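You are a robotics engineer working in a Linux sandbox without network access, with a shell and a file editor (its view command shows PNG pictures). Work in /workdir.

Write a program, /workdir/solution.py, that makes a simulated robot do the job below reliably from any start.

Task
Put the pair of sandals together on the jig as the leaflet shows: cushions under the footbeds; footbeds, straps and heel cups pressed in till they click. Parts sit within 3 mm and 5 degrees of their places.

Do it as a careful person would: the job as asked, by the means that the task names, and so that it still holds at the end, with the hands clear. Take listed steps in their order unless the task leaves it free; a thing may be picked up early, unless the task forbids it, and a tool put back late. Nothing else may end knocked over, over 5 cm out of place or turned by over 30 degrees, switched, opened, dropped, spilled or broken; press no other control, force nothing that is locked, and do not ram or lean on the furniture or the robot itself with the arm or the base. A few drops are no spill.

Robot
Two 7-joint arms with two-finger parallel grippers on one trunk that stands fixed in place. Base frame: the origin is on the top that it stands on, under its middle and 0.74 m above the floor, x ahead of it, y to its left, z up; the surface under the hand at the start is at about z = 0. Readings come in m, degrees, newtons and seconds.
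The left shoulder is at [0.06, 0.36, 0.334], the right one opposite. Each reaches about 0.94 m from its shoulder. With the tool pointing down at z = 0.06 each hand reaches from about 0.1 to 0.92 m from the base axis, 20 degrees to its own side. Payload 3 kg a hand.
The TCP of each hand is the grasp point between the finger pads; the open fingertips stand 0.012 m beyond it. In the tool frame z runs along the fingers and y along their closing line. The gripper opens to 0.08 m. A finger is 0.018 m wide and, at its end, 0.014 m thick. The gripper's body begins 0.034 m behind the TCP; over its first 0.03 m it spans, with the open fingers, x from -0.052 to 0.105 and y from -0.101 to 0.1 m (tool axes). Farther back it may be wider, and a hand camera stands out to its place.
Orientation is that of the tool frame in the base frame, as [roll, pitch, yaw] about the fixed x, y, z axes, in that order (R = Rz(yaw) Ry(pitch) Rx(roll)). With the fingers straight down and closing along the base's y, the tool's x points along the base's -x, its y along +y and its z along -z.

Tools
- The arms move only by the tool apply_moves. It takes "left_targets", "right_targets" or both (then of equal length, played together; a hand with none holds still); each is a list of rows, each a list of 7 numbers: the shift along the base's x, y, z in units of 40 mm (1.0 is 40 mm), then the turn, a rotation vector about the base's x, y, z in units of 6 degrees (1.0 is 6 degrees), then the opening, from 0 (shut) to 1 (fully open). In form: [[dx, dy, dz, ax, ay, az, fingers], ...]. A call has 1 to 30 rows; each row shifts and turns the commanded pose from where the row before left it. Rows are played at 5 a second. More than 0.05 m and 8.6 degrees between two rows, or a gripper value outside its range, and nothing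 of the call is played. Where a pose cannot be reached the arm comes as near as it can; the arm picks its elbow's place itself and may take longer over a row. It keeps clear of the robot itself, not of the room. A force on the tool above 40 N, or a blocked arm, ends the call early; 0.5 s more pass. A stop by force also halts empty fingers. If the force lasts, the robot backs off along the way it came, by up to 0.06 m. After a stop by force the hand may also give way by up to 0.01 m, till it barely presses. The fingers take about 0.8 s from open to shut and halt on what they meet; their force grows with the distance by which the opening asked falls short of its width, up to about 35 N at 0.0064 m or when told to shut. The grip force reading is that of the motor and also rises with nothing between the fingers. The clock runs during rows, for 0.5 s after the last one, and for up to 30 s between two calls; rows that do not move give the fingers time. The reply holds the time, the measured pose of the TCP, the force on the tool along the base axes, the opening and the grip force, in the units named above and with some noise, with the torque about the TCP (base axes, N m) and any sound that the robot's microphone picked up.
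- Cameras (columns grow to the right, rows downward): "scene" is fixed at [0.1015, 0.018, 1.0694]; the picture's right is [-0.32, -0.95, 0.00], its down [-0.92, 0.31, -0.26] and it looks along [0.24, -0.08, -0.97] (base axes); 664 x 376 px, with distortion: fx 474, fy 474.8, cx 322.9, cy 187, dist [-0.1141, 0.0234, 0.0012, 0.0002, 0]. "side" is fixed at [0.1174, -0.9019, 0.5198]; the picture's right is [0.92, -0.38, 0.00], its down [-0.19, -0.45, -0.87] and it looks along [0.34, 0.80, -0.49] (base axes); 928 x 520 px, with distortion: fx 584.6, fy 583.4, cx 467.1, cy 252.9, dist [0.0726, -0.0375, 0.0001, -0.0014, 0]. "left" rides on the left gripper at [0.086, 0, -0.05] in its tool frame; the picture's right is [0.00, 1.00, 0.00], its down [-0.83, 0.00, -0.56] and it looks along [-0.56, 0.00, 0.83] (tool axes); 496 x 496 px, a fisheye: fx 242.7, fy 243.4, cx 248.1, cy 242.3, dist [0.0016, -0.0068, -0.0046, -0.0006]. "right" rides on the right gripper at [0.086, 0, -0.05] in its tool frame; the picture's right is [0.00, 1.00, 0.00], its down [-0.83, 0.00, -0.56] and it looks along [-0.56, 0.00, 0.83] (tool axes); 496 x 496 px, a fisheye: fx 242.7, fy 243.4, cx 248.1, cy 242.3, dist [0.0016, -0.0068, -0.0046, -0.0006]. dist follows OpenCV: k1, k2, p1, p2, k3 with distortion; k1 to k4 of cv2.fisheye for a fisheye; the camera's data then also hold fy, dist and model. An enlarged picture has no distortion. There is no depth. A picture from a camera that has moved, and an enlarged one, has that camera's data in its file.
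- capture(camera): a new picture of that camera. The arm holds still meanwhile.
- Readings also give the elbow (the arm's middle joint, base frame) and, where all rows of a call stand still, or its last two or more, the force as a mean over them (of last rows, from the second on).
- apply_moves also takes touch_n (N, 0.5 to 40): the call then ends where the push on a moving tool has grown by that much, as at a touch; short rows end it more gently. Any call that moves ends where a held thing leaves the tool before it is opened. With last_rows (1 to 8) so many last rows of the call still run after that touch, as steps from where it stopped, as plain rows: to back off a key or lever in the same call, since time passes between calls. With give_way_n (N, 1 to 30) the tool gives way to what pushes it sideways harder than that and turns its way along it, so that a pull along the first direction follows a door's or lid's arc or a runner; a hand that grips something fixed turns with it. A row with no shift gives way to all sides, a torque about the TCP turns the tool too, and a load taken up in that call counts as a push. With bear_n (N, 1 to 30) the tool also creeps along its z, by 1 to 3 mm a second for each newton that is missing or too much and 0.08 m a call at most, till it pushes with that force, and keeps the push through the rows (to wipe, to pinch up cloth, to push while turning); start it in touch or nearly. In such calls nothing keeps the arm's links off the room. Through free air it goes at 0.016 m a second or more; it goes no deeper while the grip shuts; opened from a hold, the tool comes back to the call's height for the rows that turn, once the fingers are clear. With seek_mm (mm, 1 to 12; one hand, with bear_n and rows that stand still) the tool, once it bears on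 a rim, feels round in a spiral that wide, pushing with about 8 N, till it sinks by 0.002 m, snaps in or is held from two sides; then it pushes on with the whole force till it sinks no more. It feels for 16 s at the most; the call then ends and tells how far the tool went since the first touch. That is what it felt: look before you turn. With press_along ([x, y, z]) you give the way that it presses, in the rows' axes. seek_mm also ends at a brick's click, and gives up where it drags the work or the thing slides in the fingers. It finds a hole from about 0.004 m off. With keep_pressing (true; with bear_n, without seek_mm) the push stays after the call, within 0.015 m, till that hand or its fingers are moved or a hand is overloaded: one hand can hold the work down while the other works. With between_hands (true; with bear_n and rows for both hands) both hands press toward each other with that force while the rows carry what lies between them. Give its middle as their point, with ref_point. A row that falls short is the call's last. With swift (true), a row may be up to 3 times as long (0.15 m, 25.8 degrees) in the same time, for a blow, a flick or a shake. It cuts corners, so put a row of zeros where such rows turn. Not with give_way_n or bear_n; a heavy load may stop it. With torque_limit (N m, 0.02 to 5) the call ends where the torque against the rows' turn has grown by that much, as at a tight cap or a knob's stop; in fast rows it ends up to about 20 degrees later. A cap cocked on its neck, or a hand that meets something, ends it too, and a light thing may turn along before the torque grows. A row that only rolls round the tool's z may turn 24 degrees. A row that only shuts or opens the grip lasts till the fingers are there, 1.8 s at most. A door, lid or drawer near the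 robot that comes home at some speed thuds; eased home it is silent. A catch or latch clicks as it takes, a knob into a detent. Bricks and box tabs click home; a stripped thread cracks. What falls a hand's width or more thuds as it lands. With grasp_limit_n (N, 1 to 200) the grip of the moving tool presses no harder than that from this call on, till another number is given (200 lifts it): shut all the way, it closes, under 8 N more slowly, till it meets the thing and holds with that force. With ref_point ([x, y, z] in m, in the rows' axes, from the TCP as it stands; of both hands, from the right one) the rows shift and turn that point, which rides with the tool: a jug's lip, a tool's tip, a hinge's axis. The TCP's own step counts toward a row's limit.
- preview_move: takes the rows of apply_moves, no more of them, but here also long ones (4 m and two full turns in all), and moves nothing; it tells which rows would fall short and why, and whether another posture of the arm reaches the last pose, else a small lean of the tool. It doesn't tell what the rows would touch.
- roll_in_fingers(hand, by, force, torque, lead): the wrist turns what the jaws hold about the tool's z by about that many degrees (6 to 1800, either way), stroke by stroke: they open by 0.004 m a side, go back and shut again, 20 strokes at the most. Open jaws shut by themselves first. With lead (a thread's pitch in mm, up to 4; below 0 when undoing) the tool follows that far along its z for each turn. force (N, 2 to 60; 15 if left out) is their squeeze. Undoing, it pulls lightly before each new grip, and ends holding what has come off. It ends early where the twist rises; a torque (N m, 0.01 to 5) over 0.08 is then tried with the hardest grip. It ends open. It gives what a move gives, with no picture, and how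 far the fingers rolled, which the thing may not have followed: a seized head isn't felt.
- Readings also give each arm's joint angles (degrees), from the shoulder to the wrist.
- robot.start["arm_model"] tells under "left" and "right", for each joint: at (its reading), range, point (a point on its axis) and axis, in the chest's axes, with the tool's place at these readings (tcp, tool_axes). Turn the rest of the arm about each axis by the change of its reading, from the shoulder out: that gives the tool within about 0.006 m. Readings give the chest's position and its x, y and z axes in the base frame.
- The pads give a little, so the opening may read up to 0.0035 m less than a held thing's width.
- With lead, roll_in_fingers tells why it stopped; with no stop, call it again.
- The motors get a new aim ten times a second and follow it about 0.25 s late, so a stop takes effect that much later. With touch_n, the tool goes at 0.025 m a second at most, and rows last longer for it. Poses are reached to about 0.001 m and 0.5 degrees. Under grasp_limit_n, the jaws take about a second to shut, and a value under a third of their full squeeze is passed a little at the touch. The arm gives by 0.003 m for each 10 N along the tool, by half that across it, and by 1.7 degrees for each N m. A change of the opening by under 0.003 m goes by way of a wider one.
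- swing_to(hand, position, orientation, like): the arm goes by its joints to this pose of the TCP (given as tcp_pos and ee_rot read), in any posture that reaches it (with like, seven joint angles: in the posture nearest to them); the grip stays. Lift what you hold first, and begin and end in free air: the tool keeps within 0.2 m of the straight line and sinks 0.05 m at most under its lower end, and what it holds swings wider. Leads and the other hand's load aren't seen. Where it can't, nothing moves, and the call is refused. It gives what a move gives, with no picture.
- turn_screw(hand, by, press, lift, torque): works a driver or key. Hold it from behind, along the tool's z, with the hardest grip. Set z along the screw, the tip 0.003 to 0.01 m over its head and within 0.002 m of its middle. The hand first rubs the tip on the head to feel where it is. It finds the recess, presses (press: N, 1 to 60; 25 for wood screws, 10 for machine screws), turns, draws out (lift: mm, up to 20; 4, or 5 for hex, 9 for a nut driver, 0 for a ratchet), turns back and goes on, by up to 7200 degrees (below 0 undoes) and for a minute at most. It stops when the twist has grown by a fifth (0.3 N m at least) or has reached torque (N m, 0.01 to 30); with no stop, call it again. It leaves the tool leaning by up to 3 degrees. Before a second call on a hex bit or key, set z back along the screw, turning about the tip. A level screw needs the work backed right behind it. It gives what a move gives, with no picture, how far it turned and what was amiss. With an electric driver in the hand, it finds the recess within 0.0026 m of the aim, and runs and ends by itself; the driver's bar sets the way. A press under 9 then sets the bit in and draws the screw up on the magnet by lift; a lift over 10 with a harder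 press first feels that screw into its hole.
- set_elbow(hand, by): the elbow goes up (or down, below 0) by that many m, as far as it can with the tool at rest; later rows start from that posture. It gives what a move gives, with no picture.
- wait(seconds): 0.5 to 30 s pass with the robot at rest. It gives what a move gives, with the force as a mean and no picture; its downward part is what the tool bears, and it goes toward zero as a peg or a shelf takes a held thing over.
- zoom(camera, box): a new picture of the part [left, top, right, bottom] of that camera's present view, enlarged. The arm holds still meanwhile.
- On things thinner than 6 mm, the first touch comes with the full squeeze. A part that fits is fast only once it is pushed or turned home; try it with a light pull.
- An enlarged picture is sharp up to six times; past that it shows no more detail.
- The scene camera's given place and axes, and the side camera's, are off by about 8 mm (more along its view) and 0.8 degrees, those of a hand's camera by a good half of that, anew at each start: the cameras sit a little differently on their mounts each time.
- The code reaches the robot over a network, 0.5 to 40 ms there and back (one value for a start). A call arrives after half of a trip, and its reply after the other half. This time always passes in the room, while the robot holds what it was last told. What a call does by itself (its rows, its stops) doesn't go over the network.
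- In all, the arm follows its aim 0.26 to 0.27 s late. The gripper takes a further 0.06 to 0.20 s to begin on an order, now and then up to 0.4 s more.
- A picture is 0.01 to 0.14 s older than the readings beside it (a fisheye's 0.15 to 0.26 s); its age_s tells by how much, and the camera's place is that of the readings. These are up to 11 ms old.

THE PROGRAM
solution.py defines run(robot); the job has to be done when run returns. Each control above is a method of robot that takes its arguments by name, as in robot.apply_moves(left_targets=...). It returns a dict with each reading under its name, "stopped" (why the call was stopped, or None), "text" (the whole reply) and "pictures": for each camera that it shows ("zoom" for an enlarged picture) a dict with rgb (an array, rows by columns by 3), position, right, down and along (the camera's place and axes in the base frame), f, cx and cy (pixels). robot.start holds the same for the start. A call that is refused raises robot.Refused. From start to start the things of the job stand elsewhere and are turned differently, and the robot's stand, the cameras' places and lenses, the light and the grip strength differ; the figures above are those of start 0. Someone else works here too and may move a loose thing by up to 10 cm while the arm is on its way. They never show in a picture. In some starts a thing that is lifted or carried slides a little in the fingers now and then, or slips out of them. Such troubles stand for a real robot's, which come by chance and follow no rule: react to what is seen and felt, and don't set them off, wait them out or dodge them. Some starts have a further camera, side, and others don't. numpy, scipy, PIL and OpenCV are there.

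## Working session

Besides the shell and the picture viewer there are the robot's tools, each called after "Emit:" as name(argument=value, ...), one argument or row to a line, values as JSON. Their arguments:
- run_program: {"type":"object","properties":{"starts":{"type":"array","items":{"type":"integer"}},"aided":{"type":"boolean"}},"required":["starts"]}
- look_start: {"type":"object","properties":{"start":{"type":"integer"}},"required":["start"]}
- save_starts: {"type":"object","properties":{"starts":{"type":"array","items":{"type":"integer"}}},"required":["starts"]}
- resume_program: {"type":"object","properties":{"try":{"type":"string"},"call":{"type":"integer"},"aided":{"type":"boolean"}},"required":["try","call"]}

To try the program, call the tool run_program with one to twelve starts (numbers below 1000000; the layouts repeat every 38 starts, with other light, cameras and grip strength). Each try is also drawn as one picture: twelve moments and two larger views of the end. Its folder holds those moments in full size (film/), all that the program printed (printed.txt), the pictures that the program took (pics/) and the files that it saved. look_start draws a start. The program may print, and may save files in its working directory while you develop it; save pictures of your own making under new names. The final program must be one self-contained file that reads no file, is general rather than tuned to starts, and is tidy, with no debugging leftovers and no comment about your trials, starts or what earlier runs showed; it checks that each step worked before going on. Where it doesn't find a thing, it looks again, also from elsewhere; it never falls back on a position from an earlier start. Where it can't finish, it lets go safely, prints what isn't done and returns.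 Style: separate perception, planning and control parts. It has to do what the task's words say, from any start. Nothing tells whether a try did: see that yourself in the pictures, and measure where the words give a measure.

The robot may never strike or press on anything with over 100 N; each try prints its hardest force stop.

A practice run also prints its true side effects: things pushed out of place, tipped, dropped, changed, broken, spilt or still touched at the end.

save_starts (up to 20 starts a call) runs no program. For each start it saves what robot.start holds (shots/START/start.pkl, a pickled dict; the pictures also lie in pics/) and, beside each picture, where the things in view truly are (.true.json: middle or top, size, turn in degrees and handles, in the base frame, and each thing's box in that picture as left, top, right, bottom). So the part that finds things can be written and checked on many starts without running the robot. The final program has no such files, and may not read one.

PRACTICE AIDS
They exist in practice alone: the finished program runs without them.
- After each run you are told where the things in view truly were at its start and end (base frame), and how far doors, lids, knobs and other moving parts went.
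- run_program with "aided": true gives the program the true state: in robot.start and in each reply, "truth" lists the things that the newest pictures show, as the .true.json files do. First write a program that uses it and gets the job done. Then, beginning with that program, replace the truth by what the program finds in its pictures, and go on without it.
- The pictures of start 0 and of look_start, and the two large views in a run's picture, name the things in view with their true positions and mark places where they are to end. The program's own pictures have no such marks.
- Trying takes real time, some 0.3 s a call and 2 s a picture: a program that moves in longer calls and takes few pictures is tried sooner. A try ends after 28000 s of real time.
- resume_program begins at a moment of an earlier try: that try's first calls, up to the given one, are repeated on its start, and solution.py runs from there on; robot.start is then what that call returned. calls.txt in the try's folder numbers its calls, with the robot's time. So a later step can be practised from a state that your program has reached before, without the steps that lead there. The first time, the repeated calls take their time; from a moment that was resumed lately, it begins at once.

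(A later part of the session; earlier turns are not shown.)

```bash
cd /workdir; ls; ls dev dev/src; wc -l dev/src/*; ls runs | tail -30
```

```text
__pycache__
dev
pics
runs
shots
solution.py
start0
dev:
ba.py
build.sh
cal0.pkl
cal18.pkl
collect.py
data.py
drops.py
ed.py
exp1.py
exp2.py
exp3.py
geo.py
hooks.py
jit.py
jit2.py
kin0.py
lib0.py
load.py
mont.py
outl.pkl
outl.py
plotlay.py
refit.py
resid.py
rp.py
sf.py
smap.py
src
src_026
src_027
t1.py
t2.py
t_plan.py
t_search.py
t_search2.py
t_stereo.py
t_stuck.py
truth.py
viewlog.py
why.py

dev/src:
00_base.py
10_parts.py
20_view.py
22_fit.py
24_search.py
26_stereo.py
40_kin.py
45_plan.py
60_control.py
70_scout.py
80_job.py
   151 dev/src/00_base.py
   406 dev/src/10_parts.py
   115 dev/src/20_view.py
    84 dev/src/22_fit.py
   132 dev/src/24_search.py
    59 dev/src/26_stereo.py
   241 dev/src/40_kin.py
   296 dev/src/45_plan.py
   212 dev/src/60_control.py
   249 dev/src/70_scout.py
   209 dev/src/80_job.py
  2154 total
023_start11
023_start3
023_start4
024_start11
025_start1
026_start0
026_start1
026_start10
026_start12
026_start14
026_start5
027_start12
027_start19
027_start27
027_start29
027_start30
027_start5
027_start8
027_start9
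028_start30
029_start1
030_start1
031_start15
031_start17
031_start21
031_start25
031_start27
031_start29
031_start30
031_start8
```

```bash
cd /workdir/dev/src; cat 00_base.py 10_parts.py 20_view.py
```

```text
"""Puts a pair of sandals together on their jig, in the order of the leaflet.

The file has these parts: geometry, the models of the parts, perception (pictures to poses and obstacles),
planning (grasps, postures and ways), control (the robot's calls) and the job that ties them together.
Lengths are in metres, angles in radians and poses are 4 x 4 matrices in the base frame, unless said otherwise.
"""
from collections import namedtuple
from contextlib import contextmanager, suppress
from dataclasses import dataclass
from functools import cached_property, partial
from itertools import islice, product

import cv2
import numpy as np
from scipy.interpolate import CubicSpline
from scipy.ndimage import label
from scipy.sparse.csgraph import dijkstra
from scipy.spatial import cKDTree
from scipy.spatial.transform import Rotation

MM = 0.001
DEG = np.pi / 180
HANDS = ("left", "right")
X, Y, Z = np.eye(3)

# ======================================================================================================================
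# Geometry
# ======================================================================================================================


def turn(axis, angle):
    """Rotation matrices about the x (0), y (1) or z (2) axis, one for each angle."""
    angle = np.asarray(angle, float)
    i, j = (axis + 1) % 3, (axis + 2) % 3
    matrix = np.zeros(angle.shape + (3, 3))
    matrix[..., axis, axis] = 1
    matrix[..., i, i] = matrix[..., j, j] = np.cos(angle)
    matrix[..., j, i] = np.sin(angle)
    matrix[..., i, j] = -np.sin(angle)
    return matrix


def frame(position=(0, 0, 0), rotation=np.eye(3)):
    pose = np.eye(4)
    pose[:3, :3], pose[:3, 3] = rotation, position
    return pose


def inverse(pose):
    return frame(-pose[:3, :3].T @ pose[:3, 3], pose[:3, :3].T)


def carry(pose, points):
    """Points given in the frame of a pose, as seen from outside it."""
    return np.asarray(points) @ pose[:3, :3].T + pose[:3, 3]


def raised(pose, height):
    return frame((0, 0, height)) @ pose


def nudge(step):
    """The small motion that is given as a shift followed by a rotation vector."""
    return frame(step[:3], Rotation.from_rotvec(step[3:]).as_matrix())


def difference(start, end):
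    """The shift and the rotation vector, in base axes, that take one pose to another."""
    return end[:3, 3] - start[:3, 3], Rotation.from_matrix(end[:3, :3] @ start[:3, :3].T).as_rotvec()


def length(vectors):
    return np.linalg.norm(vectors, axis=-1)


def unit(vectors):
    return vectors / np.maximum(length(vectors), 1e-12)[..., None]


def dot(a, b):
    return np.einsum("...i,...i->...", a, b)


def lean(pose):
    """The angle between a pose's z axis and straight up."""
    return np.arccos(np.clip(pose[2, 2], -1, 1))


def lattice(*axes):
    return np.stack(np.meshgrid(*axes, indexing="ij"), -1).reshape(-1, len(axes))


def thinned(points, spacing):
    return points[np.unique(np.floor(points / spacing), axis=0, return_index=True)[1]]


def spread_out(points, spacing, count):
    """The first few points that keep a spacing from those before them."""
    chosen = []
    while len(points) and len(chosen) < count:
        chosen.append(points[0])
        points = points[length(points - points[0]) > spacing]
    return chosen


def crossing(starts, ends, low, high):
    """At which shares of their lengths lines enter and leave a box."""
    a, b = (np.array([low, high])[:, None] - starts) / (ends - starts + 1e-12)
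    return np.minimum(a, b).max(-1).clip(0, 1), np.maximum(a, b).min(-1).clip(0, 1)


def box_skin(low, high, spacing):
    points = lattice(*[np.linspace(a, b, int((b - a) / spacing) + 2) for a, b in zip(low, high)])
    return points[(np.isclose(points, low) | np.isclose(points, high)).any(1)]


# ======================================================================================================================
# Model of the hand, in the tool frame
# ======================================================================================================================

DOWN = np.diag([-1.0, 1.0, -1.0])
WIDEST = 80 * MM
CAMERA_MOUNT = frame((0.0863, 0, -0.0508), turn(2, 90 * DEG) @ turn(0, -34.2 * DEG))
PALM_BOXES = MM * np.array([
    [(-21, -101, -50), (21, 101, -34)],
    [(-31, -103, -108), (31, 103, -50)],
    [(-53, -19, -82), (-30, 19, -44)],
    [(74, -20, -84), (98, 20, -47)],
    [(98, -20, -84), (109, 20, -57)],
    [(30, -14, -115), (80, 14, -62)],
    [(-47, -90, -160), (47, 47, -108)],
])
FINGER_BOXES = MM * np.array([
    [(-9, 0, -5), (9, 15, 12.5)],
    [(-10, 1, -14), (10, 21, -5)],
    [(-11, 2, -34), (11, 27, -14)],
])
PALM_SKIN = np.concatenate([box_skin(low, high, 8 * MM) for low, high in PALM_BOXES])
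FINGER_SKIN = np.concatenate([box_skin(low, high, 3.5 * MM) for low, high in FINGER_BOXES])


def finger_skin(opening):
    one = FINGER_SKIN + (0, opening / 2, 0)
    return np.concatenate([one, one * (1, -1, 1)])


def hand_boxes(opening):
    one = FINGER_BOXES + (0, opening / 2, 0)
    return np.concatenate([PALM_BOXES, one, np.sort(one * (1, -1, 1), axis=1)])


# ======================================================================================================================
# Models of the parts, in mm: x points to the toes and z up from the surface that a part stands on
# ======================================================================================================================

RIGHT_SOLE = [
    (-96.9, 0), (-92.6, -15.9), (-80.4, -27.1), (-64.5, -31.9), (-47.8, -32.2), (-31.1, -31.1), (-14.4, -31.7),
    (2.1, -34.5), (18.5, -37.7), (35.1, -39.8), (51.8, -39.1), (67.6, -34.1), (80.9, -24), (91, -10.7), (96.8, 4.8),
    (94.3, 21.1), (83.3, 33.4), (67.6, 38.9), (50.9, 40.1), (34.2, 39.4), (17.6, 37.7), (1.2, 34.3), (-14.8, 29.7),
    (-23, 28.6), (-31.3, 29.5), (-47.7, 32.5), (-64.4, 32.1), (-80.2, 27), (-92.5, 15.9)]
RIGHT_FOOTBED = [
    (-86.6, 0), (-83.6, -10.7), (-75.1, -18), (-64.4, -21.2), (-53.2, -22.5), (-41.9, -22.3), (-30.7, -21.6),
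    (-19.4, -21.8), (-8.2, -22.9), (3, -23.6), (8.7, -23.8), (14, -25.6), (19, -28), (24.5, -29.1), (35.7, -30.3),
    (47, -30.1), (58, -27.7), (67.8, -22.3), (76, -14.5), (82.5, -5.4), (86.6, 5.1), (85.6, 16.2), (78.8, 24.9),
    (68.4, 29.2), (57.3, 30.8), (46, 30.8), (34.8, 30.3), (23.6, 29.3), (18.1, 27.9), (13.2, 25.2), (7.8, 23.8),
    (2.1, 23.7), (-8.8, 21.5), (-19.9, 19.4), (-31.1, 20.1), (-42.2, 22.3), (-53.4, 23), (-64.6, 21.5), (-75.2, 17.9),
    (-83.7, 10.7)]
STUDS = (-20, 73)
POCKETS = ((-58, 14.7), (40, 18.7))
SIDE_SLOTS = ((42, 34, 17.4), (0, 26.5, 17.4), (-40, 25.5, 17.4), (-69, 24.5, 11.4))
RIGHT_PINS = ((-91, -25.5), (-91, 25.5), (75.1, -35.3), (89.7, 34.6))
JIG_TOP, SOLE_TOP, TAB_DEPTH = 21, 20, 11.5
SOLE_AHEAD, SOLE_ASIDE = 8, 56
SIDES = {"left": -1, "right": 1}
TINTED, PLAIN, DRAWN = range(3)
ROUND = 12


def smooth_outline(points, side):
    """A closed curve through the points of a right part's outline, mirrored for a left one."""
    points = np.array(points + points[:1])
    run = np.r_[0, np.cumsum(length(np.diff(points, axis=0)))]
    curve = CubicSpline(run, points, bc_type="periodic")(np.linspace(0, run[-1], 170, endpoint=False))
    return (curve * (1, side))[::side]


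def arc(x, y, half_width, half_height, angles):
    return np.c_[x + half_width * np.cos(angles), y + half_height * np.sin(angles)]


def circle(x, y, radius):
    return arc(x, y, radius, radius, np.linspace(0, 2 * np.pi, int(14 + 2.5 * radius), endpoint=False))


def rectangle(x, y, width, height):
    return (x, y) + np.array([(-1, -1), (1, -1), (1, 1), (-1, 1)]) * (width / 2, height / 2)


class Shape:
    """A body made of prisms: samples of its edges, points on its skin and the space that it fills.

    An edge sample holds a point, the edge's direction, the normals of the two faces that meet there and a style:
    TINTED where the body has its own colour, PLAIN where it has not, DRAWN for a dark line on a face.
    """
    PIXELS_PER_MM = 4

    def __init__(self, spacing=2.5):
        self.spacing = spacing
        self.edges, self.styles = np.zeros((0, 4, 3)), np.zeros(0, int)
        self.faces, self.prisms, self.pockets = [], [], []

    def _walk(self, outline):
        """Points along an anticlockwise outline, with its direction and outward normal there."""
        corners = np.c_[outline, np.zeros(len(outline))]
        sides = np.roll(corners, -1, 0) - corners
        counts = np.maximum(1, np.round(length(sides) / self.spacing)).astype(int)
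        shares = np.concatenate([(np.arange(count) + 0.5) / count for count in counts])[:, None]
        along = unit(sides).repeat(counts, 0)
        return corners.repeat(counts, 0) + shares * sides.repeat(counts, 0), along, np.cross(along, (0, 0, 1))

    def _add_edges(self, points, along, normal_a, normal_b, style, order=(0, 1, 2)):
        samples = np.stack(np.broadcast_arrays(points * MM, along, normal_a, normal_b), 1)
        self.edges = np.concatenate([self.edges, samples[..., order]])
        self.styles = np.r_[self.styles, [style] * len(samples)]

    def prism(self, outline, low, high, style=TINTED, order=(0, 1, 2), ends=(-1, 1), sides=True):
        """Adds an outline drawn out from low to high, which may depend on the place; order names the body's axes."""
        roof = high if callable(high) else lambda places: np.full(len(places), high)
        points, along, outward = self._walk(outline)
        if -1 in ends:
            self._add_edges(points + low * Z, along, -Z, outward, style, order)
        if 1 in ends:
            rising = unit(along + np.outer(roof(points + along) - roof(points), Z))
            self._add_edges(points + np.outer(roof(points), Z), rising, np.cross(outward, rising), outward, style, order)
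        normals = np.cross(unit(np.c_[np.roll(outline, -1, 0) - outline, np.zeros(len(outline))]), Z)
        for index, (x, y, top) in enumerate(np.c_[outline, roof(outline)] if sides else ()):
            column = lattice([x], [y], np.arange(low + self.spacing / 2, top - 0.5, self.spacing))
            self._add_edges(column, Z, normals[index - 1], normals[index], style, order)
        corner = outline.min(0) - 1
        pixels = np.round((outline - corner) * self.PIXELS_PER_MM).astype(np.int32)
        mask = cv2.fillPoly(np.zeros(pixels.max(0) + 2, np.uint8), [np.flip(pixels, 1).copy()], 1) > 0
        self.prisms.append((mask, corner, low, roof, np.argsort(order)))
        inside = corner + 3 * np.argwhere(mask[::3 * self.PIXELS_PER_MM, ::3 * self.PIXELS_PER_MM])
        for height in (np.full(len(inside), low), roof(inside)):
            self.faces.append(np.c_[inside, height][:, order] * MM)
        return self

    def chamfer(self, outline, height, up, size):
        points, along, outward = self._walk(outline)
        self._add_edges(points + height * Z - size * up, along, outward, unit(outward + up), TINTED)
        self._add_edges(points + height * Z - size * outward, along, up, unit(outward + up), TINTED)

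    def hole(self, outline, height):
        points, along, outward = self._walk(outline)
        self._add_edges(points + (0, 0, height), along, (0, 0, 1), -outward, PLAIN)

    def pocket(self, x, radius, floor, height):
        self.hole(circle(x, 0, radius), height)
        self.pockets.append(MM * np.array([x, radius, floor]))
        for face in self.faces:
            inside = length(face[:, :2] - (x * MM, 0)) < radius * MM
            face[inside, 2] = np.minimum(face[inside, 2], floor * MM)

    def line(self, outline, height):
        points, along, _ = self._walk(outline)
        self._add_edges(points + (0, 0, height), along, (0, 0, 1), (0, 0, 1), DRAWN)

    @cached_property
    def skin(self):
        return np.concatenate([self.edges[:, 0]] + self.faces)

    @cached_property
    def sparse_skin(self):
        return thinned(self.skin, 3 * self.spacing * MM)

    @cached_property
    def core(self):
        """Points just inside the body where it has its own colour."""
        points, _, normal_a, normal_b = self.edges[self.styles == TINTED].transpose(1, 0, 2)
        return thinned(points - 0.7 * self.spacing * MM * unit(normal_a + normal_b), 2 * self.spacing * MM)

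    @cached_property
    def bounds(self):
        return np.array([self.skin.min(0), self.skin.max(0)])

    @cached_property
    def middle(self):
        return self.bounds.mean(0)

    @cached_property
    def centroid(self):
        points = lattice(*[np.arange(low + MM / 2, high, 1.5 * MM) for low, high in self.bounds.T])
        return points[self.contains(points)].mean(0)

    @cached_property
    def radius(self):
        return length(self.skin - self.middle).max()

    def contains(self, points):
        near = ((points > self.bounds[0]) & (points < self.bounds[1])).all(-1)
        for x, radius, floor in self.pockets:
            near &= (length(points[..., :2] - (x, 0)) > radius) | (points[..., 2] < floor)
        inside = np.zeros(near.sum(), bool)
        for mask, corner, low, roof, order in self.prisms:
            local = points[near][:, order] / MM
            i, j = np.clip(np.round((local[:, :2] - corner) * self.PIXELS_PER_MM), 0, np.subtract(mask.shape, 1)).T
            between = (local[:, 2] > low) & (local[:, 2] < roof(local))
            inside |= mask[i.astype(int), j.astype(int)] & between
        near[near] = inside
        return near


def jig_shape():
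    shape = Shape(4).prism(rectangle(0, 0, 236, 220), 0, JIG_TOP - 1)
    for side in SIDES.values():
        origin = np.array([SOLE_AHEAD, -side * SOLE_ASIDE])
        shape.line(origin + smooth_outline(RIGHT_SOLE, side), JIG_TOP - 0.4)
        for x, y in origin + np.multiply(RIGHT_PINS, (1, side)):
            shape.prism(circle(x, y, 2.7)[::2], JIG_TOP, JIG_TOP + 10.3, PLAIN, ends=(1,), sides=False)
    return shape


def sole_shape(side):
    shape = Shape(3).prism(smooth_outline(RIGHT_SOLE, side), 0, SOLE_TOP)
    for x in STUDS:
        shape.prism(circle(x, 0, 2.8)[::2], SOLE_TOP, SOLE_TOP + 8, PLAIN, ends=(1,), sides=False)
    for x, radius in POCKETS:
        shape.pocket(x, radius, SOLE_TOP - 9, SOLE_TOP)
    for (x, y, size), sign in product(SIDE_SLOTS, (1, -1)):
        shape.hole(rectangle(x, sign * y, size, 4.4), SOLE_TOP)
    shape.hole(rectangle(-90.5, 0, 4.4, 15.4), SOLE_TOP)
    return shape


def footbed_shape(side):
    shape = Shape(3).prism(smooth_outline(RIGHT_FOOTBED, side), 0, 8)
    for x in STUDS:
        shape.hole(circle(x, 0, 4.8), 8)
    return shape


def strap_shape(span, height):
    half, angles = span / 2, np.linspace(0, np.pi, 33)
    outer, inner = arc(0, 24, half, height - 24, angles), arc(0, 24, half - 3, height - 27, angles[::-1])
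    band = np.vstack([outer, (-half, 13), (3 - half, 13), inner, (half - 3, 13), (half, 13)])
    shape = Shape().prism(band, -8, 8, order=(2, 0, 1))
    for sign in (1, -1):
        shape.prism(rectangle(sign * (half - 1.5), 6.5, 3, 13), -8, 8, PLAIN, order=(2, 0, 1))
    return shape


def cup_rim(places):
< truncated lines 353-354 >
....5), 1)


def cup_shape():
    angles = np.linspace(np.pi / 2, 3 * np.pi / 2, 29)
    outer, inner = arc(-6, 0, 23, 26, angles), arc(-6, 0, 20, 23, angles[::-1])
    shape = Shape().prism(np.vstack([(0, 26), outer, (0, -26), (0, -23), inner, (0, 23)]), 12.2, cup_rim)
    for tab in (rectangle(-6, 24.2, 10, 3), rectangle(-6, -24.2, 10, 3), rectangle(-27.5, 0, 3, 14)):
        shape.prism(tab, 0, 13, PLAIN, ends=(-1,))
    return shape


# A hold: the point between the pads, the line along which they close, the part's width there, how far above that point
# the tool should be, how awkward the hold is, and how much wider the fingers have to open where they come in askew.
# From a cost of FLIMSY on it is good for carrying only.
Hold = namedtuple("Hold", "point axis width rise cost gape", defaults=[0])
FLIMSY = 6
# A colour: log(red / green), log(blue / green) and the log of the brightness beside the table's, each with its spread.
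Colour = namedtuple("Colour", "mean spread")
TABLE = Colour((0.08, -0.23, 0), (0.045, 0.08, 0.6))
NAVY = Colour((-0.11, 0.24, -1.05), (0.09, 0.14, 0.6))


@dataclass(eq=False)
class Kind:
    """A kind of part, with its lengths in mm."""
    name: str
    shape: Shape
    colour: Colour
    holds: list = ()
    seat: tuple = ()        # its place on the jig or the sole
    lead: float = 0         # how far it sinks into that place
    turns: int = 1          # in how many turns about z it looks the same, or ROUND
    undersides: list = ()   # the directions that may point down when it has tipped over
    drop: float = 0         # how far above its place the fingers have to let go
    clicks: bool = False    # whether it latches there


def sole_kind(name, side):
    holds = [Hold((-22, -1.2 * side, 12), Y, 61, 4, 0), Hold((-56, 0, 12), Y, 65, 4, 1.5),
             Hold((40, 28, 17), Y, 23.5, 8, 4), Hold((40, -28, 17), Y, 23.5, 8, 4)]
    colour = Colour((0.04, -0.1, 0.2), (0.045, 0.055, 0.35))
    return Kind(name + " sole", sole_shape(side), colour, holds, (SOLE_AHEAD, -side * SOLE_ASIDE, JIG_TOP), 11)


def footbed_kind(name, side):
    holds = [Hold((-21, -1.1 * side, 5), Y, 42, 9, 0), Hold((42, 0, 5), Y, 61, 9, 2), Hold((-50, 0, 5), Y, 45.5, 9, 2.5)]
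    colour = Colour((-0.09, 0.14, -0.65), (0.07, 0.09, 0.5))
    return Kind(name + " footbed", footbed_shape(side), colour, holds, (0, 0, SOLE_TOP), 8, clicks=True)


def cushion_kind(name, x, diameter, colour):
    outline = circle(0, 0, diameter / 2)
    shape = Shape(1.5).prism(outline, 0, 9, ends=(), sides=False)
    shape.chamfer(outline, 0, -Z, 1)
    shape.chamfer(outline, 9, Z, 1)
    holds = [Hold((0, 0, 6.5), Y, diameter, 9.5, 0), Hold((0, 0, 4.5), Y, diameter, 4, FLIMSY)]
    return Kind(name, shape, colour, holds, (x, 0, SOLE_TOP - 9), 9, ROUND, drop=7)


def strap_kind(name, x, span, height, colour):
    half, bow = span / 2, height - 24
    high = np.arctan(0.4 * bow / half)
    holds = [Hold((0, 0, 18 + height / 8), Y, span, 4.5, 0), Hold((0, 0, 21 + height / 7), Y, span, 4, 2),
             Hold((0, 0, height - 3), X, 16, 4, 4), Hold((0, 0, 24 + bow * np.sin(high)), Y, span * np.cos(high), 11, 4.5)]
    for across, up in arc(0, 0, 1, 1, np.linspace(0, np.pi, 7)):
        point = (0, (half - 1.5) * across, 24 + (bow - 1.5) * up)
        holds += [Hold(point, X, 16, 2, FLIMSY), Hold(point, unit(across / half * Y + up / bow * Z), 4, 4, FLIMSY + 1)]
    seat = (x, 0, SOLE_TOP - TAB_DEPTH)
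    return Kind(name, strap_shape(span, height), colour, holds, seat, TAB_DEPTH, 2, [X, -X], clicks=True)


def cup_kind():
    holds = [Hold((-6, 0, 29), Y, 52, 8, 0), Hold((-27, 0, 42), X, 4.5, 3, 3), Hold((-6, 0, 21), Y, 52, 5, FLIMSY)]
    for ahead, across in arc(0, 0, 1, 1, np.linspace(90, 270, 7) * DEG):
        place, axis = np.array([[21.5 * ahead - 6, 24.5 * across]]), ahead * X + across * Y
        holds += [Hold((*place[0], z), axis, 4, 4, FLIMSY + 1) for z in (20, cup_rim(place)[0] - 8)]
    return Kind("heel cup", cup_shape(), NAVY, holds, (-63, 0, SOLE_TOP - TAB_DEPTH), TAB_DEPTH, 1, [X, -X], clicks=True)


JIG = Kind("jig", jig_shape(), Colour((0.22, -0.39, -0.1), (0.05, 0.09, 0.5)))
SOLES = {side: sole_kind(name, side) for name, side in SIDES.items()}
FOOTBEDS = {side: footbed_kind(name, side) for name, side in SIDES.items()}
CUSHIONS = [cushion_kind("heel cushion", -58, 28, Colour((0.83, -0.3, -0.6), (0.24, 0.13, 0.6))),
            cushion_kind("ball cushion", 40, 36, Colour((0.45, -0.88, -0.35), (0.12, 0.24, 0.6)))]
STRAPS = [strap_kind("toe strap", 42, 71, 44, NAVY),
          strap_kind("instep strap", 0, 56, 55.5, Colour((-0.6, -0.03, -0.6), (0.28, 0.09, 0.6))),
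          strap_kind("ankle strap", -40, 54, 64.5, Colour((-0.01, -0.03, -0.33), (0.045, 0.07, 0.35)))]
CUP = cup_kind()
KINDS = [*SOLES.values(), *FOOTBEDS.values(), *CUSHIONS, *STRAPS, CUP]
# The leaflet's steps: each is a kind of part and the side of the sandal that gets it.
STEPS = ([(SOLES[side], side) for side in SIDES.values()]
         + [(kind, side) for side in SIDES.values() for kind in CUSHIONS]
         + [(FOOTBEDS[side], side) for side in SIDES.values()]
         + list(product(STRAPS + [CUP], SIDES.values())))


def resting(kind, rotation):
    """The pose in which a part, turned so, touches the table with its middle over the origin."""
    middle, foot = rotation @ kind.shape.middle, (kind.shape.skin @ rotation[2]).min()
    return frame((-middle[0], -middle[1], -foot), rotation)


def rests(kind):
    """The usual poses of a kind of part on the table, the upright one first."""
    return [resting(kind, turn(1, np.arctan2(down[0], -down[2]))) for down in [-Z, *kind.undersides]]


def attitudes(kind, height):
    """Poses of a kind of part, with its middle at a height, tipped in all ways that look different."""
    rotations = [turn(1, tilt) @ turn(2, bearing)
                 for tilt in np.arange(0, 91 if kind.turns == ROUND else 181, 18) * DEG
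                 for bearing in np.linspace(0, 2 * np.pi / kind.turns, int(19.9 * abs(np.sin(tilt)) / kind.turns) + 1, False)]
    return [frame(height * Z - rotation @ kind.shape.middle, rotation) for rotation in rotations]


def twins(kind, pose):
    """The poses in which a part looks just as in this one."""
    return [pose @ frame(rotation=turn(2, 2 * np.pi * index / kind.turns)) for index in range(kind.turns)]


def deviation(kind, pose, place):
    """How far a part is from a place, and by what angle it is turned from it."""
    shift = length(carry(pose, kind.shape.middle) - carry(place, kind.shape.middle))
    if kind.turns == ROUND:
        return shift, np.arcsin(min(1, length(np.cross(pose[:3, 2], place[:3, 2]))))
    return shift, min(length(difference(twin, place)[1]) for twin in twins(kind, pose))


class Thing:
    """A part or the jig, where it is believed to be. A part that sits in its place has a base: the jig or a sole."""

    def __init__(self, kind, pose, merit=0):
        self.kind, self.pose, self.merit, self.base = kind, pose, merit, None

    @property
    def middle(self):
        return carry(self.pose, self.kind.shape.middle)

    @property
    def skin(self):
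        return carry(self.pose, self.kind.shape.skin)

    @property
    def sparse_skin(self):
        return carry(self.pose, self.kind.shape.sparse_skin)


class Scene:
    """What is known of the table."""

    def __init__(self):
        self.things = []                    # the jig and the parts
        self.lost = []                      # parts that have to be looked for, where they were last
        self.obstacles = np.zeros((0, 3))   # points on all else
        self.bare = np.zeros((0, 3))        # points of the table on which nothing else stands

    def others(self, *things):
        return [thing for thing in self.things if thing not in things]

    def all_of(self, kind):
        return [thing for thing in self.things if thing.kind is kind]

    def loose(self, *kinds):
        return [thing for kind in kinds for thing in self.all_of(kind) if thing.base is None]

    def lacking(self, kind):
        return max(1, sum(wanted is kind for wanted, _ in STEPS)) - len(self.all_of(kind))

    def add(self, thing):
        """Takes a thing in; where there are too many of its kind then, the least convincing one goes."""
        self.things.append(thing)
        if self.lacking(thing.kind) < 0:
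            self.things.remove(min(self.loose(thing.kind), key=lambda other: other.merit))

    def lose(self, part):
        self.things = self.others(part)
        self.lost.append(part)

    def base_for(self, kind, side):
        return self.all_of(JIG if kind is SOLES[side] else SOLES[side])[0]

    def move(self, thing, pose):
        """Gives a thing a new pose; what sits on it goes along."""
        for rider in self.things:
            if rider.base is thing:
                self.move(rider, pose @ inverse(thing.pose) @ rider.pose)
        thing.pose = pose

    def skins(self, *left_out):
        return np.concatenate([np.zeros((0, 3))] + [thing.skin for thing in self.others(*left_out)])

    def points(self, *left_out):
        return np.concatenate([self.obstacles, self.skins(*left_out)])


def seat_on(base, kind):
    return base.pose @ frame(np.multiply(kind.seat, MM))


def is_at(part, seat):
    """Whether a part is as near to a seat as it can only be when it sits in it."""
    shift, angle = deviation(part.kind, part.pose, seat)
    return max(shift, angle * part.kind.shape.radius) < 3.5 * MM
# ======================================================================================================================
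# Perception
# ======================================================================================================================


class Eye:
    """What has been learnt about a hand's camera: the error of its mount, in the tool frame, and its colour cast."""

    def __init__(self):
        self.correction = np.eye(4)
        self.cast = np.zeros(2)


def sample(image, pixels):
    """An image's values at an array of pixel positions."""
    flat = np.ascontiguousarray(pixels, np.float32).reshape(-1, 2)
    rows = np.resize(flat, (len(flat) // 1000 + 1, 1000, 2))
    values = cv2.remap(image, rows, None, cv2.INTER_LINEAR, borderMode=cv2.BORDER_REPLICATE)
    return values.reshape((-1,) + image.shape[2:])[:len(flat)].reshape(pixels.shape[:-1] + image.shape[2:])


def blurred(image, sigma):
    return cv2.GaussianBlur(image, (0, 0), sigma)


class View:
    """A picture from a hand's camera, with the hand's pose and opening."""
    MIXING = np.float32([(1, -1, 0), (0, -1, 1), (0.3, 0.45, 0.25)])

    def __init__(self, picture, eye, tool, opening):
        axes = Rotation.from_matrix(np.transpose([picture["right"], picture["down"], picture["along"]])).as_matrix()
        self.mount = inverse(tool) @ frame(picture["position"], axes)
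        self.eye, self.tool, self.opening = eye, tool, opening
        self.focal = np.array([picture["f"], picture.get("fy", picture["f"])])
        self.centre = np.array([picture["cx"], picture["cy"]])
        self.distortion = picture.get("dist")
        self.rgb = np.asarray(picture["rgb"])
        self.size = np.array(self.rgb.shape[1::-1])

    @property
    def pose(self):
        return self.tool @ self.eye.correction @ self.mount

    @cached_property
    def colours(self):
        """For each pixel log(red / green), log(blue / green) and the log of its brightness."""
        return np.log(self.rgb + np.float32(10)) @ self.MIXING.T

    @cached_property
    def background(self):
        brightness = self.colours[::8, ::8, 2]
        return np.percentile(brightness[brightness >= min(np.log(20), brightness.max())], 60)

    def likeness(self, colour, pixels=None):
        """From 0 to 1, how much all or some pixels look like a colour, allowing for channels that are burnt out."""
        rgb = self.rgb if pixels is None else sample(self.rgb, pixels)
        mean = np.float32(colour.mean) + np.float32([*self.eye.cast, self.background])
        logs, tint = np.log(rgb + np.float32(10)), np.float32([mean[0], 0, mean[1]])
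        burnt = (rgb > 248).any(-1)
        levels = logs[burnt] - tint
        logs[burnt] += (rgb[burnt] > 248) * np.minimum(levels.max(-1, keepdims=True) - levels, 0.3)
        misfit = (logs @ self.MIXING.T - mean) / np.float32(colour.spread)
        return 1 / (1 + (dot(misfit, misfit) / 3) ** 3)

    def project(self, points):
        local = carry(inverse(self.pose), points)
        if self.distortion is None:
            scale = 1 / np.maximum(local[..., 2], 1e-4)
        else:
            radius = length(local[..., :2]) + 1e-9
            angle = np.minimum(np.arctan2(radius, local[..., 2]), 1.5)
            scale = angle * np.polyval([*self.distortion[::-1], 1], angle ** 2) / radius
        return local[..., :2] * scale[..., None] * self.focal + self.centre

    def pixel_size(self, point):
        """The length that one pixel covers at a point."""
        across = unit(np.cross(point - self.pose[:3, 3], self.pose[:3, 1]))
        return MM / length(self.project(point + MM * across) - self.project(point))

    def shows(self, points, margin=MM):
        """Which points are in the picture and not behind the hand."""
        pixels = self.project(points)
        shown = ((pixels > 3) & (pixels < self.size - 4)).all(-1)
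        shown &= unit(points - self.pose[:3, 3]) @ self.pose[:3, 2] > np.cos(64 * DEG)
        start, lens = carry(inverse(self.tool), points[shown]), (self.eye.correction @ self.mount)[:3, 3]
        spans = [crossing(start, lens, low - margin, high + margin)
                 for low, high in hand_boxes(self.opening) if high[0] < lens[0] / 2]
        shown[shown] = np.all([enter >= leave for enter, leave in spans], axis=0)
        return shown

    def cover(self, points, gaps):
        """The pixels that some points cover, with gaps of so many pixels between them filled."""
        mask = np.zeros(self.rgb.shape[:2], np.uint8)
        mask.T[tuple(self.project(points[self.shows(points)]).astype(int).T)] = 1
        return cv2.erode(cv2.dilate(mask, np.ones((gaps + 2,) * 2)), np.ones((gaps,) * 2)) > 0

    def sees(self, points, things):
        """Which points it shows, and not behind one of the things."""
        seen = self.shows(points)
        seen[seen] = in_sight(points[seen], self.pose[:3, 3], things)
        return seen


def in_sight(points, lens, things):
    """Which points none of the things hides from a lens."""
    seen = np.ones(len(points), bool)
    for thing in things:
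        shape, inward = thing.kind.shape, inverse(thing.pose)
        start, end = carry(inward, points), carry(inward, lens)
        enter, leave = crossing(start, end, *shape.bounds)
        near = seen & (enter < leave)
        if near.any():
            shares = np.linspace(enter[near], leave[near], 30)[..., None]
            seen[near] = ~shape.contains(start[near] + shares * (end - start[near])).any(0)
    return seen
```

```bash
cd /workdir/dev/src; cat 22_fit.py 24_search.py 26_stereo.py
```

```text
# A match of a model with pictures: the shares of its edges that were met, of its colour and of it that was in sight.
Match = namedtuple("Match", "pose edges colour sight")
# What was found across a model's edges: their points, how a shift of each moves it across its edge in the picture,
# how it moves when blur swells the outline, and the distances and strengths of the edges in the picture near it.
Trace = namedtuple("Trace", "points pulls swells distances strengths")


def facing_edges(shape, pose, lens, every=1):
    """A shape's edges that may show from a lens: points, directions, outward normals, styles and which are outlines."""
    points, along, normal_a, normal_b = (shape.edges[::every] @ pose[:3, :3].T).transpose(1, 0, 2)
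    points, styles = points + pose[:3, 3], shape.styles[::every]
    faces_a, faces_b = dot(normal_a, lens - points) > 0, dot(normal_b, lens - points) > 0
    outline = faces_a != faces_b
    keep = outline | (faces_a & ((dot(normal_a, normal_b) < 0.75) | (styles == DRAWN)))
    return points[keep], along[keep], unit(normal_a + normal_b)[keep], styles[keep], outline[keep]


def trace_edges(view, thing, others, scale):
    """Searches across each visible edge of a thing, as far as three times a scale, for edges in the picture."""
    lens = view.pose[:3, 3]
    points, along, outward, styles, outline = facing_edges(thing.kind.shape, thing.pose, lens)
    across = np.cross(along, unit(points - lens))
    seen = view.sees(points + 1.3 * MM * outward, [thing, *others]) & (length(across) > 0.2)
    swells = (outline * np.sign(dot(across, outward)))[seen]
    points, along, across, styles = points[seen], along[seen], across[seen], styles[seen]
    step = scale / 3
    distances = step * np.arange(-11, 12)
    image = blurred(view.colours, max(0.6, 0.8 * step / view.pixel_size(thing.middle)))
    lines = points[:, None] + distances[:, None] * unit(across)[:, None]
    profile = np.mean([sample(image, view.project(lines + aside * MM * along[:, None])) for aside in (-1, 0, 1)], axis=0)
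    before, here, after = profile[:, :-4], profile[:, 2:-2], profile[:, 4:]
    contrast = np.where((styles == DRAWN)[:, None], (before + after - 2 * here)[..., 2].clip(0),
                        1.5 * length(profile[:, 3:-1] - profile[:, 1:-3]))
    before, here, after = contrast[:, :-2], contrast[:, 1:-1], contrast[:, 2:]
    peaks = (here > before) & (here >= after)
    distances = distances[3:-3] + step * (after - before) / np.where(peaks, 4 * here - 2 * before - 2 * after, np.inf)
    strengths = peaks * here ** 2 / (here ** 2 + 0.07 ** 2) * here / (here.max(1, keepdims=True) + 1e-6)
    return Trace(points, across, swells, distances, strengths)


def leverage(pivot, trace):
    """How far each edge moves across itself for a shift along or a turn about each axis of a pivot."""
    pulls = unit(trace.pulls) @ pivot[:3, :3]
    return np.c_[pulls, np.cross(carry(inverse(pivot), trace.points), pulls)]


def align(views, thing, others, loose, reach, pivot=None, mount_play=np.zeros(6)):
    """Fits a thing's edges to pictures in which they lie within a reach of where they are expected.

    loose tells how far it may be off along and about the axes of the pivot (by default the base's, at its middle).
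    With mount_play the error of the camera's mount is fitted as well.
    """
    pivot = frame(thing.middle) if pivot is None else pivot
    spread, state, eye = np.r_[loose, mount_play, 0.2 * MM], np.zeros(13), views[0].eye
    spread[5] *= thing.kind.turns != ROUND
    correction, trial = eye.correction, Thing(thing.kind, thing.pose)
    finest = max(0.25 * MM, 1.3 * min(view.pixel_size(thing.middle) for view in views))
    coarsest = max(reach / 2, finest)
    for scale in [*np.geomspace(coarsest, finest, 2 + int(2 * np.log(coarsest / finest))), finest]:
        traces = [trace_edges(view, trial, others, scale) for view in views]
        slopes = spread * np.concatenate([np.c_[leverage(pivot, trace), -leverage(view.tool, trace), trace.swells]
                                          for view, trace in zip(views, traces)]) / scale
        _, pulls, _, distances, strengths = map(np.concatenate, zip(*traces))
        targets, sizes = distances / scale + (slopes @ state)[:, None], length(pulls)
        for width in (1.5, 1.2, 1, 1, 0.8, 0.8):
            nearness = strengths * np.exp(-0.5 * ((targets - (slopes @ state)[:, None]) / width) ** 2)
            total = nearness.sum(1) + 1e-9
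            weighted = slopes.T * (sizes * total / (total + 0.15) * 120 / (len(sizes) + 120))
            state = np.linalg.solve(weighted @ slopes + np.eye(13), weighted @ (dot(nearness, targets) / total))
        trial.pose = pivot @ nudge((spread * state)[:6]) @ inverse(pivot) @ thing.pose
        eye.correction = nudge((spread * state)[6:12]) @ correction
    met = (strengths * np.exp(-0.5 * (distances / max(finest, 0.8 * MM)) ** 2)).max(1, initial=0)
    core = carry(trial.pose, thing.kind.shape.core)
    colours = np.concatenate([view.likeness(thing.kind.colour, view.project(core))[view.sees(core, others)]
                              for view in views])
    return Match(trial.pose, met @ sizes / (sizes.sum() + 1), colours.sum() / (len(colours) + 1),
                 len(colours) / len(core) / len(views))


def play(x=0, y=0, z=0, roll=0, pitch=0, yaw=0):
    """How far a pose may be off, given in mm and degrees."""
    return np.array([x * MM, y * MM, z * MM, roll * DEG, pitch * DEG, yaw * DEG])


def colour_cast(views):
    """The colour cast of a camera, from the commonest colour of the table under it."""
    found = []
    for view in views:
        ground = lattice(np.arange(0.05, 0.65, 0.01), view.pose[1, 3] + np.arange(-0.4, 0.4, 0.01), [0])
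        pixels = view.project(ground[view.shows(ground)])
        colours = sample(view.colours, pixels)
        lit = (sample(view.rgb, pixels).max(-1) < 245) & (colours[:, 2] > np.percentile(colours[:, 2], 20))
        found.append(colours[lit, :2] - TABLE.mean[:2])
    casts = np.concatenate(found)
    tried = casts[::len(casts) // 400 + 1]
    near = length(casts - tried[:, None]) < 0.025
    return casts[near[(near.sum(1) * np.exp(-dot(tried, tried) / 0.2 ** 2)).argmax()]].mean(0)


class Search:
    """Finds poses in which a kind of part agrees roughly with a picture, within an area."""
    STEP, CELL = 4 * MM, 40 * MM
    SHIFTS = lattice(*[np.arange(STEP - CELL, CELL, 2 * STEP) / 2] * 2, [0])

    def __init__(self, view, kind, middle, size=(0, 0)):
        self.view, self.kind = view, kind
        counts = np.maximum(1, np.round(np.divide(size, self.CELL)))
        self.cells = middle * (1, 1, 0) + self.CELL * lattice(*[np.arange(n) - (n - 1) / 2 for n in counts], [0])
        pixel = view.pixel_size(middle)
        sigma = max(1, 2.5 * MM / pixel)
        dx, dy = self.slopes(view.colours, max(0.6, sigma / 3))
        energy = dot(dx, dx) + dot(dy, dy) + 0.08 ** 2
        ridges = blurred(np.dstack([dot(dx, dx) - dot(dy, dy), 2 * dot(dx, dy)]) / energy[..., None], 0.7 * sigma)
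        likeness = view.likeness(kind.colour)
        self.features = np.dstack([ridges, *self.slopes(likeness, sigma)])
        self.likeness = cv2.dilate(blurred(likeness, 0.4 * sigma), np.ones((int(8 * MM / pixel) | 1,) * 2, np.uint8))

    @staticmethod
    def slopes(image, sigma):
        """An image's slopes along its rows and columns, such that a step of one gives one."""
        image, scale = blurred(image, sigma), np.hypot(sigma, 0.7) * np.sqrt(2 * np.pi) / 8
        return [cv2.Sobel(image, -1, *order, scale=scale) for order in ((1, 0), (0, 1))]

    def proposals(self, stances, count=12):
        """The best scores and poses that come from turning and shifting some poses about the table."""
        view, shape = self.view, self.kind.shape
        core, found = shape.core[::len(shape.core) // 25 + 1], []
        for stance in stances:
            period = 2 * np.pi / (self.kind.turns if abs(stance[2, 2]) > 0.999 else 1)
            yaws = np.linspace(0, period, int(period * shape.radius / (8 * MM)) + 1, endpoint=False)
            poses = np.array([frame(rotation=rotation) @ stance for rotation in turn(2, yaws)])
            cores = core @ poses[:, :3, :3].transpose(0, 2, 1) + poses[:, None, :3, 3]
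            for cell in self.cells[view.shows(self.cells + cores.mean((0, 1)))]:
                middle = cell + cores.mean((0, 1))
                moves = view.project(middle + self.SHIFTS) - view.project(middle)
                if sample(self.likeness, view.project(middle) + moves * 2.2).max() < 0.4:
                    continue
                tints = sample(self.likeness, view.project(cell + cores)[:, None] + moves[3::7, None]).mean(-1).max(1)
                chosen = np.argsort(-tints)[:min(24, (tints > max(0.45, 0.8 * tints.max())).sum())]
                for pose in frame(cell) @ poses[chosen]:
                    scores = self.scores(pose, moves)
                    found.append((scores.max(), frame(self.SHIFTS[scores.argmax()]) @ pose))
        return distinct(self.kind, found, count)

    def scores(self, pose, moves):
        """For each move of a model in the picture, how well edges and the border of its colour follow its own."""
        lens, shape = self.view.pose[:3, 3], self.kind.shape
        points, along, outward, styles, outline = facing_edges(shape, pose, lens, 3 if len(shape.edges) > 300 else 2)
        across = np.cross(along, unit(points - lens))
        sizes = length(across)
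        across *= np.sign(dot(across, outward) + 1e-9)[:, None]
        pixels, ahead, outside = self.view.project(np.array([points, points + MM * along, points + MM * across]))
        normals = unit(ahead - pixels)[:, ::-1] * (1, -1)
        x, y = normals.T * np.sign(dot(normals, outside - pixels))
        border = sizes * outline * (styles == TINTED)
        weights = np.c_[np.c_[x * x - y * y, 2 * x * y] * (sizes / sizes.sum())[:, None],
                        np.c_[-x, -y] * (border / border.sum())[:, None]]
        return sample(self.features, pixels + moves[:, None]).reshape(len(moves), -1) @ np.float32(weights.ravel())

    def matches(self, others, loose):
        """The best few proposals for a part that rests on the table, each fitted closely."""
        poses = [pose for _, pose in self.proposals(rests(self.kind), 6)]
        return [align([self.view], Thing(self.kind, pose), others, loose, 5 * MM) for pose in poses]


def distinct(kind, found, count):
    """The best of some pairs of a score and a pose, no two alike."""
    kept = []
    for score, pose in sorted(found, key=lambda entry: -entry[0])[:15 * count]:
        if not any(np.all(np.less(deviation(kind, pose, other), (12 * MM, 20 * DEG))) for _, other in kept):
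            kept.append((score, pose))
        if len(kept) == count:
            break
    return kept


def free_matches(views, kind, place, others):
    """Close fits of a part that lies in any way about a place, from pictures that show it from several sides."""
    searches, found = [Search(view, kind, place, [min(0.08, 2 * kind.shape.radius)] * 2) for view in views], []
    for lead in searches:
        for _, pose in lead.proposals(attitudes(kind, place[2]), 25):
            middle = carry(pose, kind.shape.middle)
            shifts = np.outer(np.arange(-0.045, 0.045, 0.003), unit(middle - lead.view.pose[:3, 3]))
            scores = sum(search.scores(pose, search.view.project(middle + shifts) - search.view.project(middle))
                         for search in searches)
            found.append((scores.max(), frame(shifts[scores.argmax()]) @ pose))

    def fitted(poses):
        return [align(views, Thing(kind, pose), others, play(6, 6, 6, 12, 12, 12), 7 * MM) for pose in poses]

    matches, middle = fitted(pose for _, pose in distinct(kind, found, 12)), frame(kind.shape.middle)
    for best in sorted(matches, key=lambda match: -match.edges)[:1]:
        matches += fitted(best.pose @ middle @ frame(rotation=turn(axis, angle * DEG)) @ inverse(middle)
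                          for axis, angle in product(range(3), (-14, 14, 180)))
    return matches


def strays(view, kind, scene, middle):
    """Places about a middle at which a picture shows a kind's colour that no known thing explains, the likeliest first."""
    likeness = view.likeness(kind.colour)
    for thing in scene.things:
        covered = view.cover(thing.skin, 13)
        likeness[covered] *= 1 - view.likeness(thing.kind.colour)[covered]
    likeness[view.cover(scene.obstacles, 55)] *= 0.2
    cell, steps = 3 * MM, np.arange(-90, 91)
    ground = middle * (1, 1, 0) + cell * lattice(steps, steps, [0])
    places = ground + np.outer(12 * MM - Terrain(scene.skins()).headroom(ground, 6 * MM).clip(-0.05), Z)
    weights = view.shows(places) * np.where(cKDTree(scene.bare).query(ground)[0] < 12 * MM, 1, 0.35)
    seen = (weights * sample(likeness, view.project(places))).reshape(len(steps), -1)
    spread = 0.5 * kind.shape.radius / cell
    lumps = (blurred(seen, spread) - blurred(seen, 2.5 * spread)).ravel() / (1 + length(ground - middle) / 0.3)
    return spread_out(places[np.argsort(-lumps)[:(lumps > 0.01).sum()]], 1.5 * kind.shape.radius, 4)




def relief(views):
    """Points on all that stands up from the table, from pictures taken a few centimetres apart.

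    The pictures are laid on level planes, one height after the other; a point lies where they agree best.
    """
    lens, fine = views[0].pose[:3, 3], 8
    xs, ys = np.arange(-0.16, 1.3, 0.016), lens[1] + np.arange(-0.32, 0.32, 0.016)
    ground = lattice(xs, ys, [0]).reshape(len(xs), len(ys), 3)
    heights = lens[2] - 1 / np.linspace(1 / (lens[2] + 0.02), 1 / (lens[2] - 0.32), 150)

    def refined(grid):
        return cv2.resize(np.float32(grid), None, fx=fine, fy=fine)

    images = [blurred(view.colours[..., 2], 0.6) for view in views]
    images = [image - blurred(image, 2.5) for image in images]
    costs = []
    for height in heights:
        plane = lens + (ground - lens) * (1 - height / lens[2])
        first, *rest = [cv2.remap(image, refined(view.project(plane)), None, cv2.INTER_LINEAR)
                        for view, image in zip(views, images)]
        costs.append(blurred(sum(np.abs(first - other) for other in rest), 2)[::2, ::2] / len(rest))
    costs, ground = np.array(costs) + 0.003, refined(ground)[::2, ::2]
    height, least = np.float32(heights)[costs.argmin(0)], costs.min(0)
    texture = np.abs(sample(images[0], views[0].project(ground)))
    sure = (least < 0.45 * np.median(costs[::5], axis=0)) & (least < 0.7 * costs[heights < 0.008].min(0))
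    sure &= (texture > 0.8 * blurred(texture, 1.5)) & (np.abs(height - cv2.medianBlur(height, 5)) < 0.006)
    points = lens + (ground[sure] - lens) * (1 - height[sure, None] / lens[2])
    points = points[np.all([view.shows(points, 4 * MM) for view in views], axis=0)]
    return points[cKDTree(points).query_ball_point(points, 0.014, return_length=True) > 7]


def standing(points):
    """Drops specks that hang in the air."""
    if not len(points):
        return points
    cells = ((points - points.min(0)) / 0.015).astype(int)
    filled = np.zeros(cells.max(0) + 1, bool)
    filled[tuple(cells.T)] = True
    lumps = label(filled, np.ones((3, 3, 3)))[0][tuple(cells.T)]
    sizes = np.bincount(lumps)
    return points[((sizes > 250) | (np.bincount(lumps, points[:, 2] < 0.07) > sizes / 3))[lumps]]


def back_wall(points):
    """The wall behind the table, in its whole width and height: where the farthest tall things are, or else close by."""
    tall = points[(points[:, 2] > 0.1) & (points[:, 0] > 0.5), 0]
    x = max(0.68, np.percentile(tall, 85) - 0.01) if len(tall) > 100 else 0.68
    return lattice(x + np.arange(0, 0.1, 0.004), np.arange(-1.15, 1.15, 0.004), [2.0])


def bare_table(view, obstacles):
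    """Points at which a picture shows the table itself."""
    ground = lattice(np.arange(0.1, 0.66, 0.005), view.pose[1, 3] + np.arange(-0.2, 0.2, 0.005), [0])
    likeness = view.likeness(TABLE) * ~view.cover(obstacles, 15)
    return ground[view.shows(ground) & (sample(likeness, view.project(ground)) > 0.4)]
```

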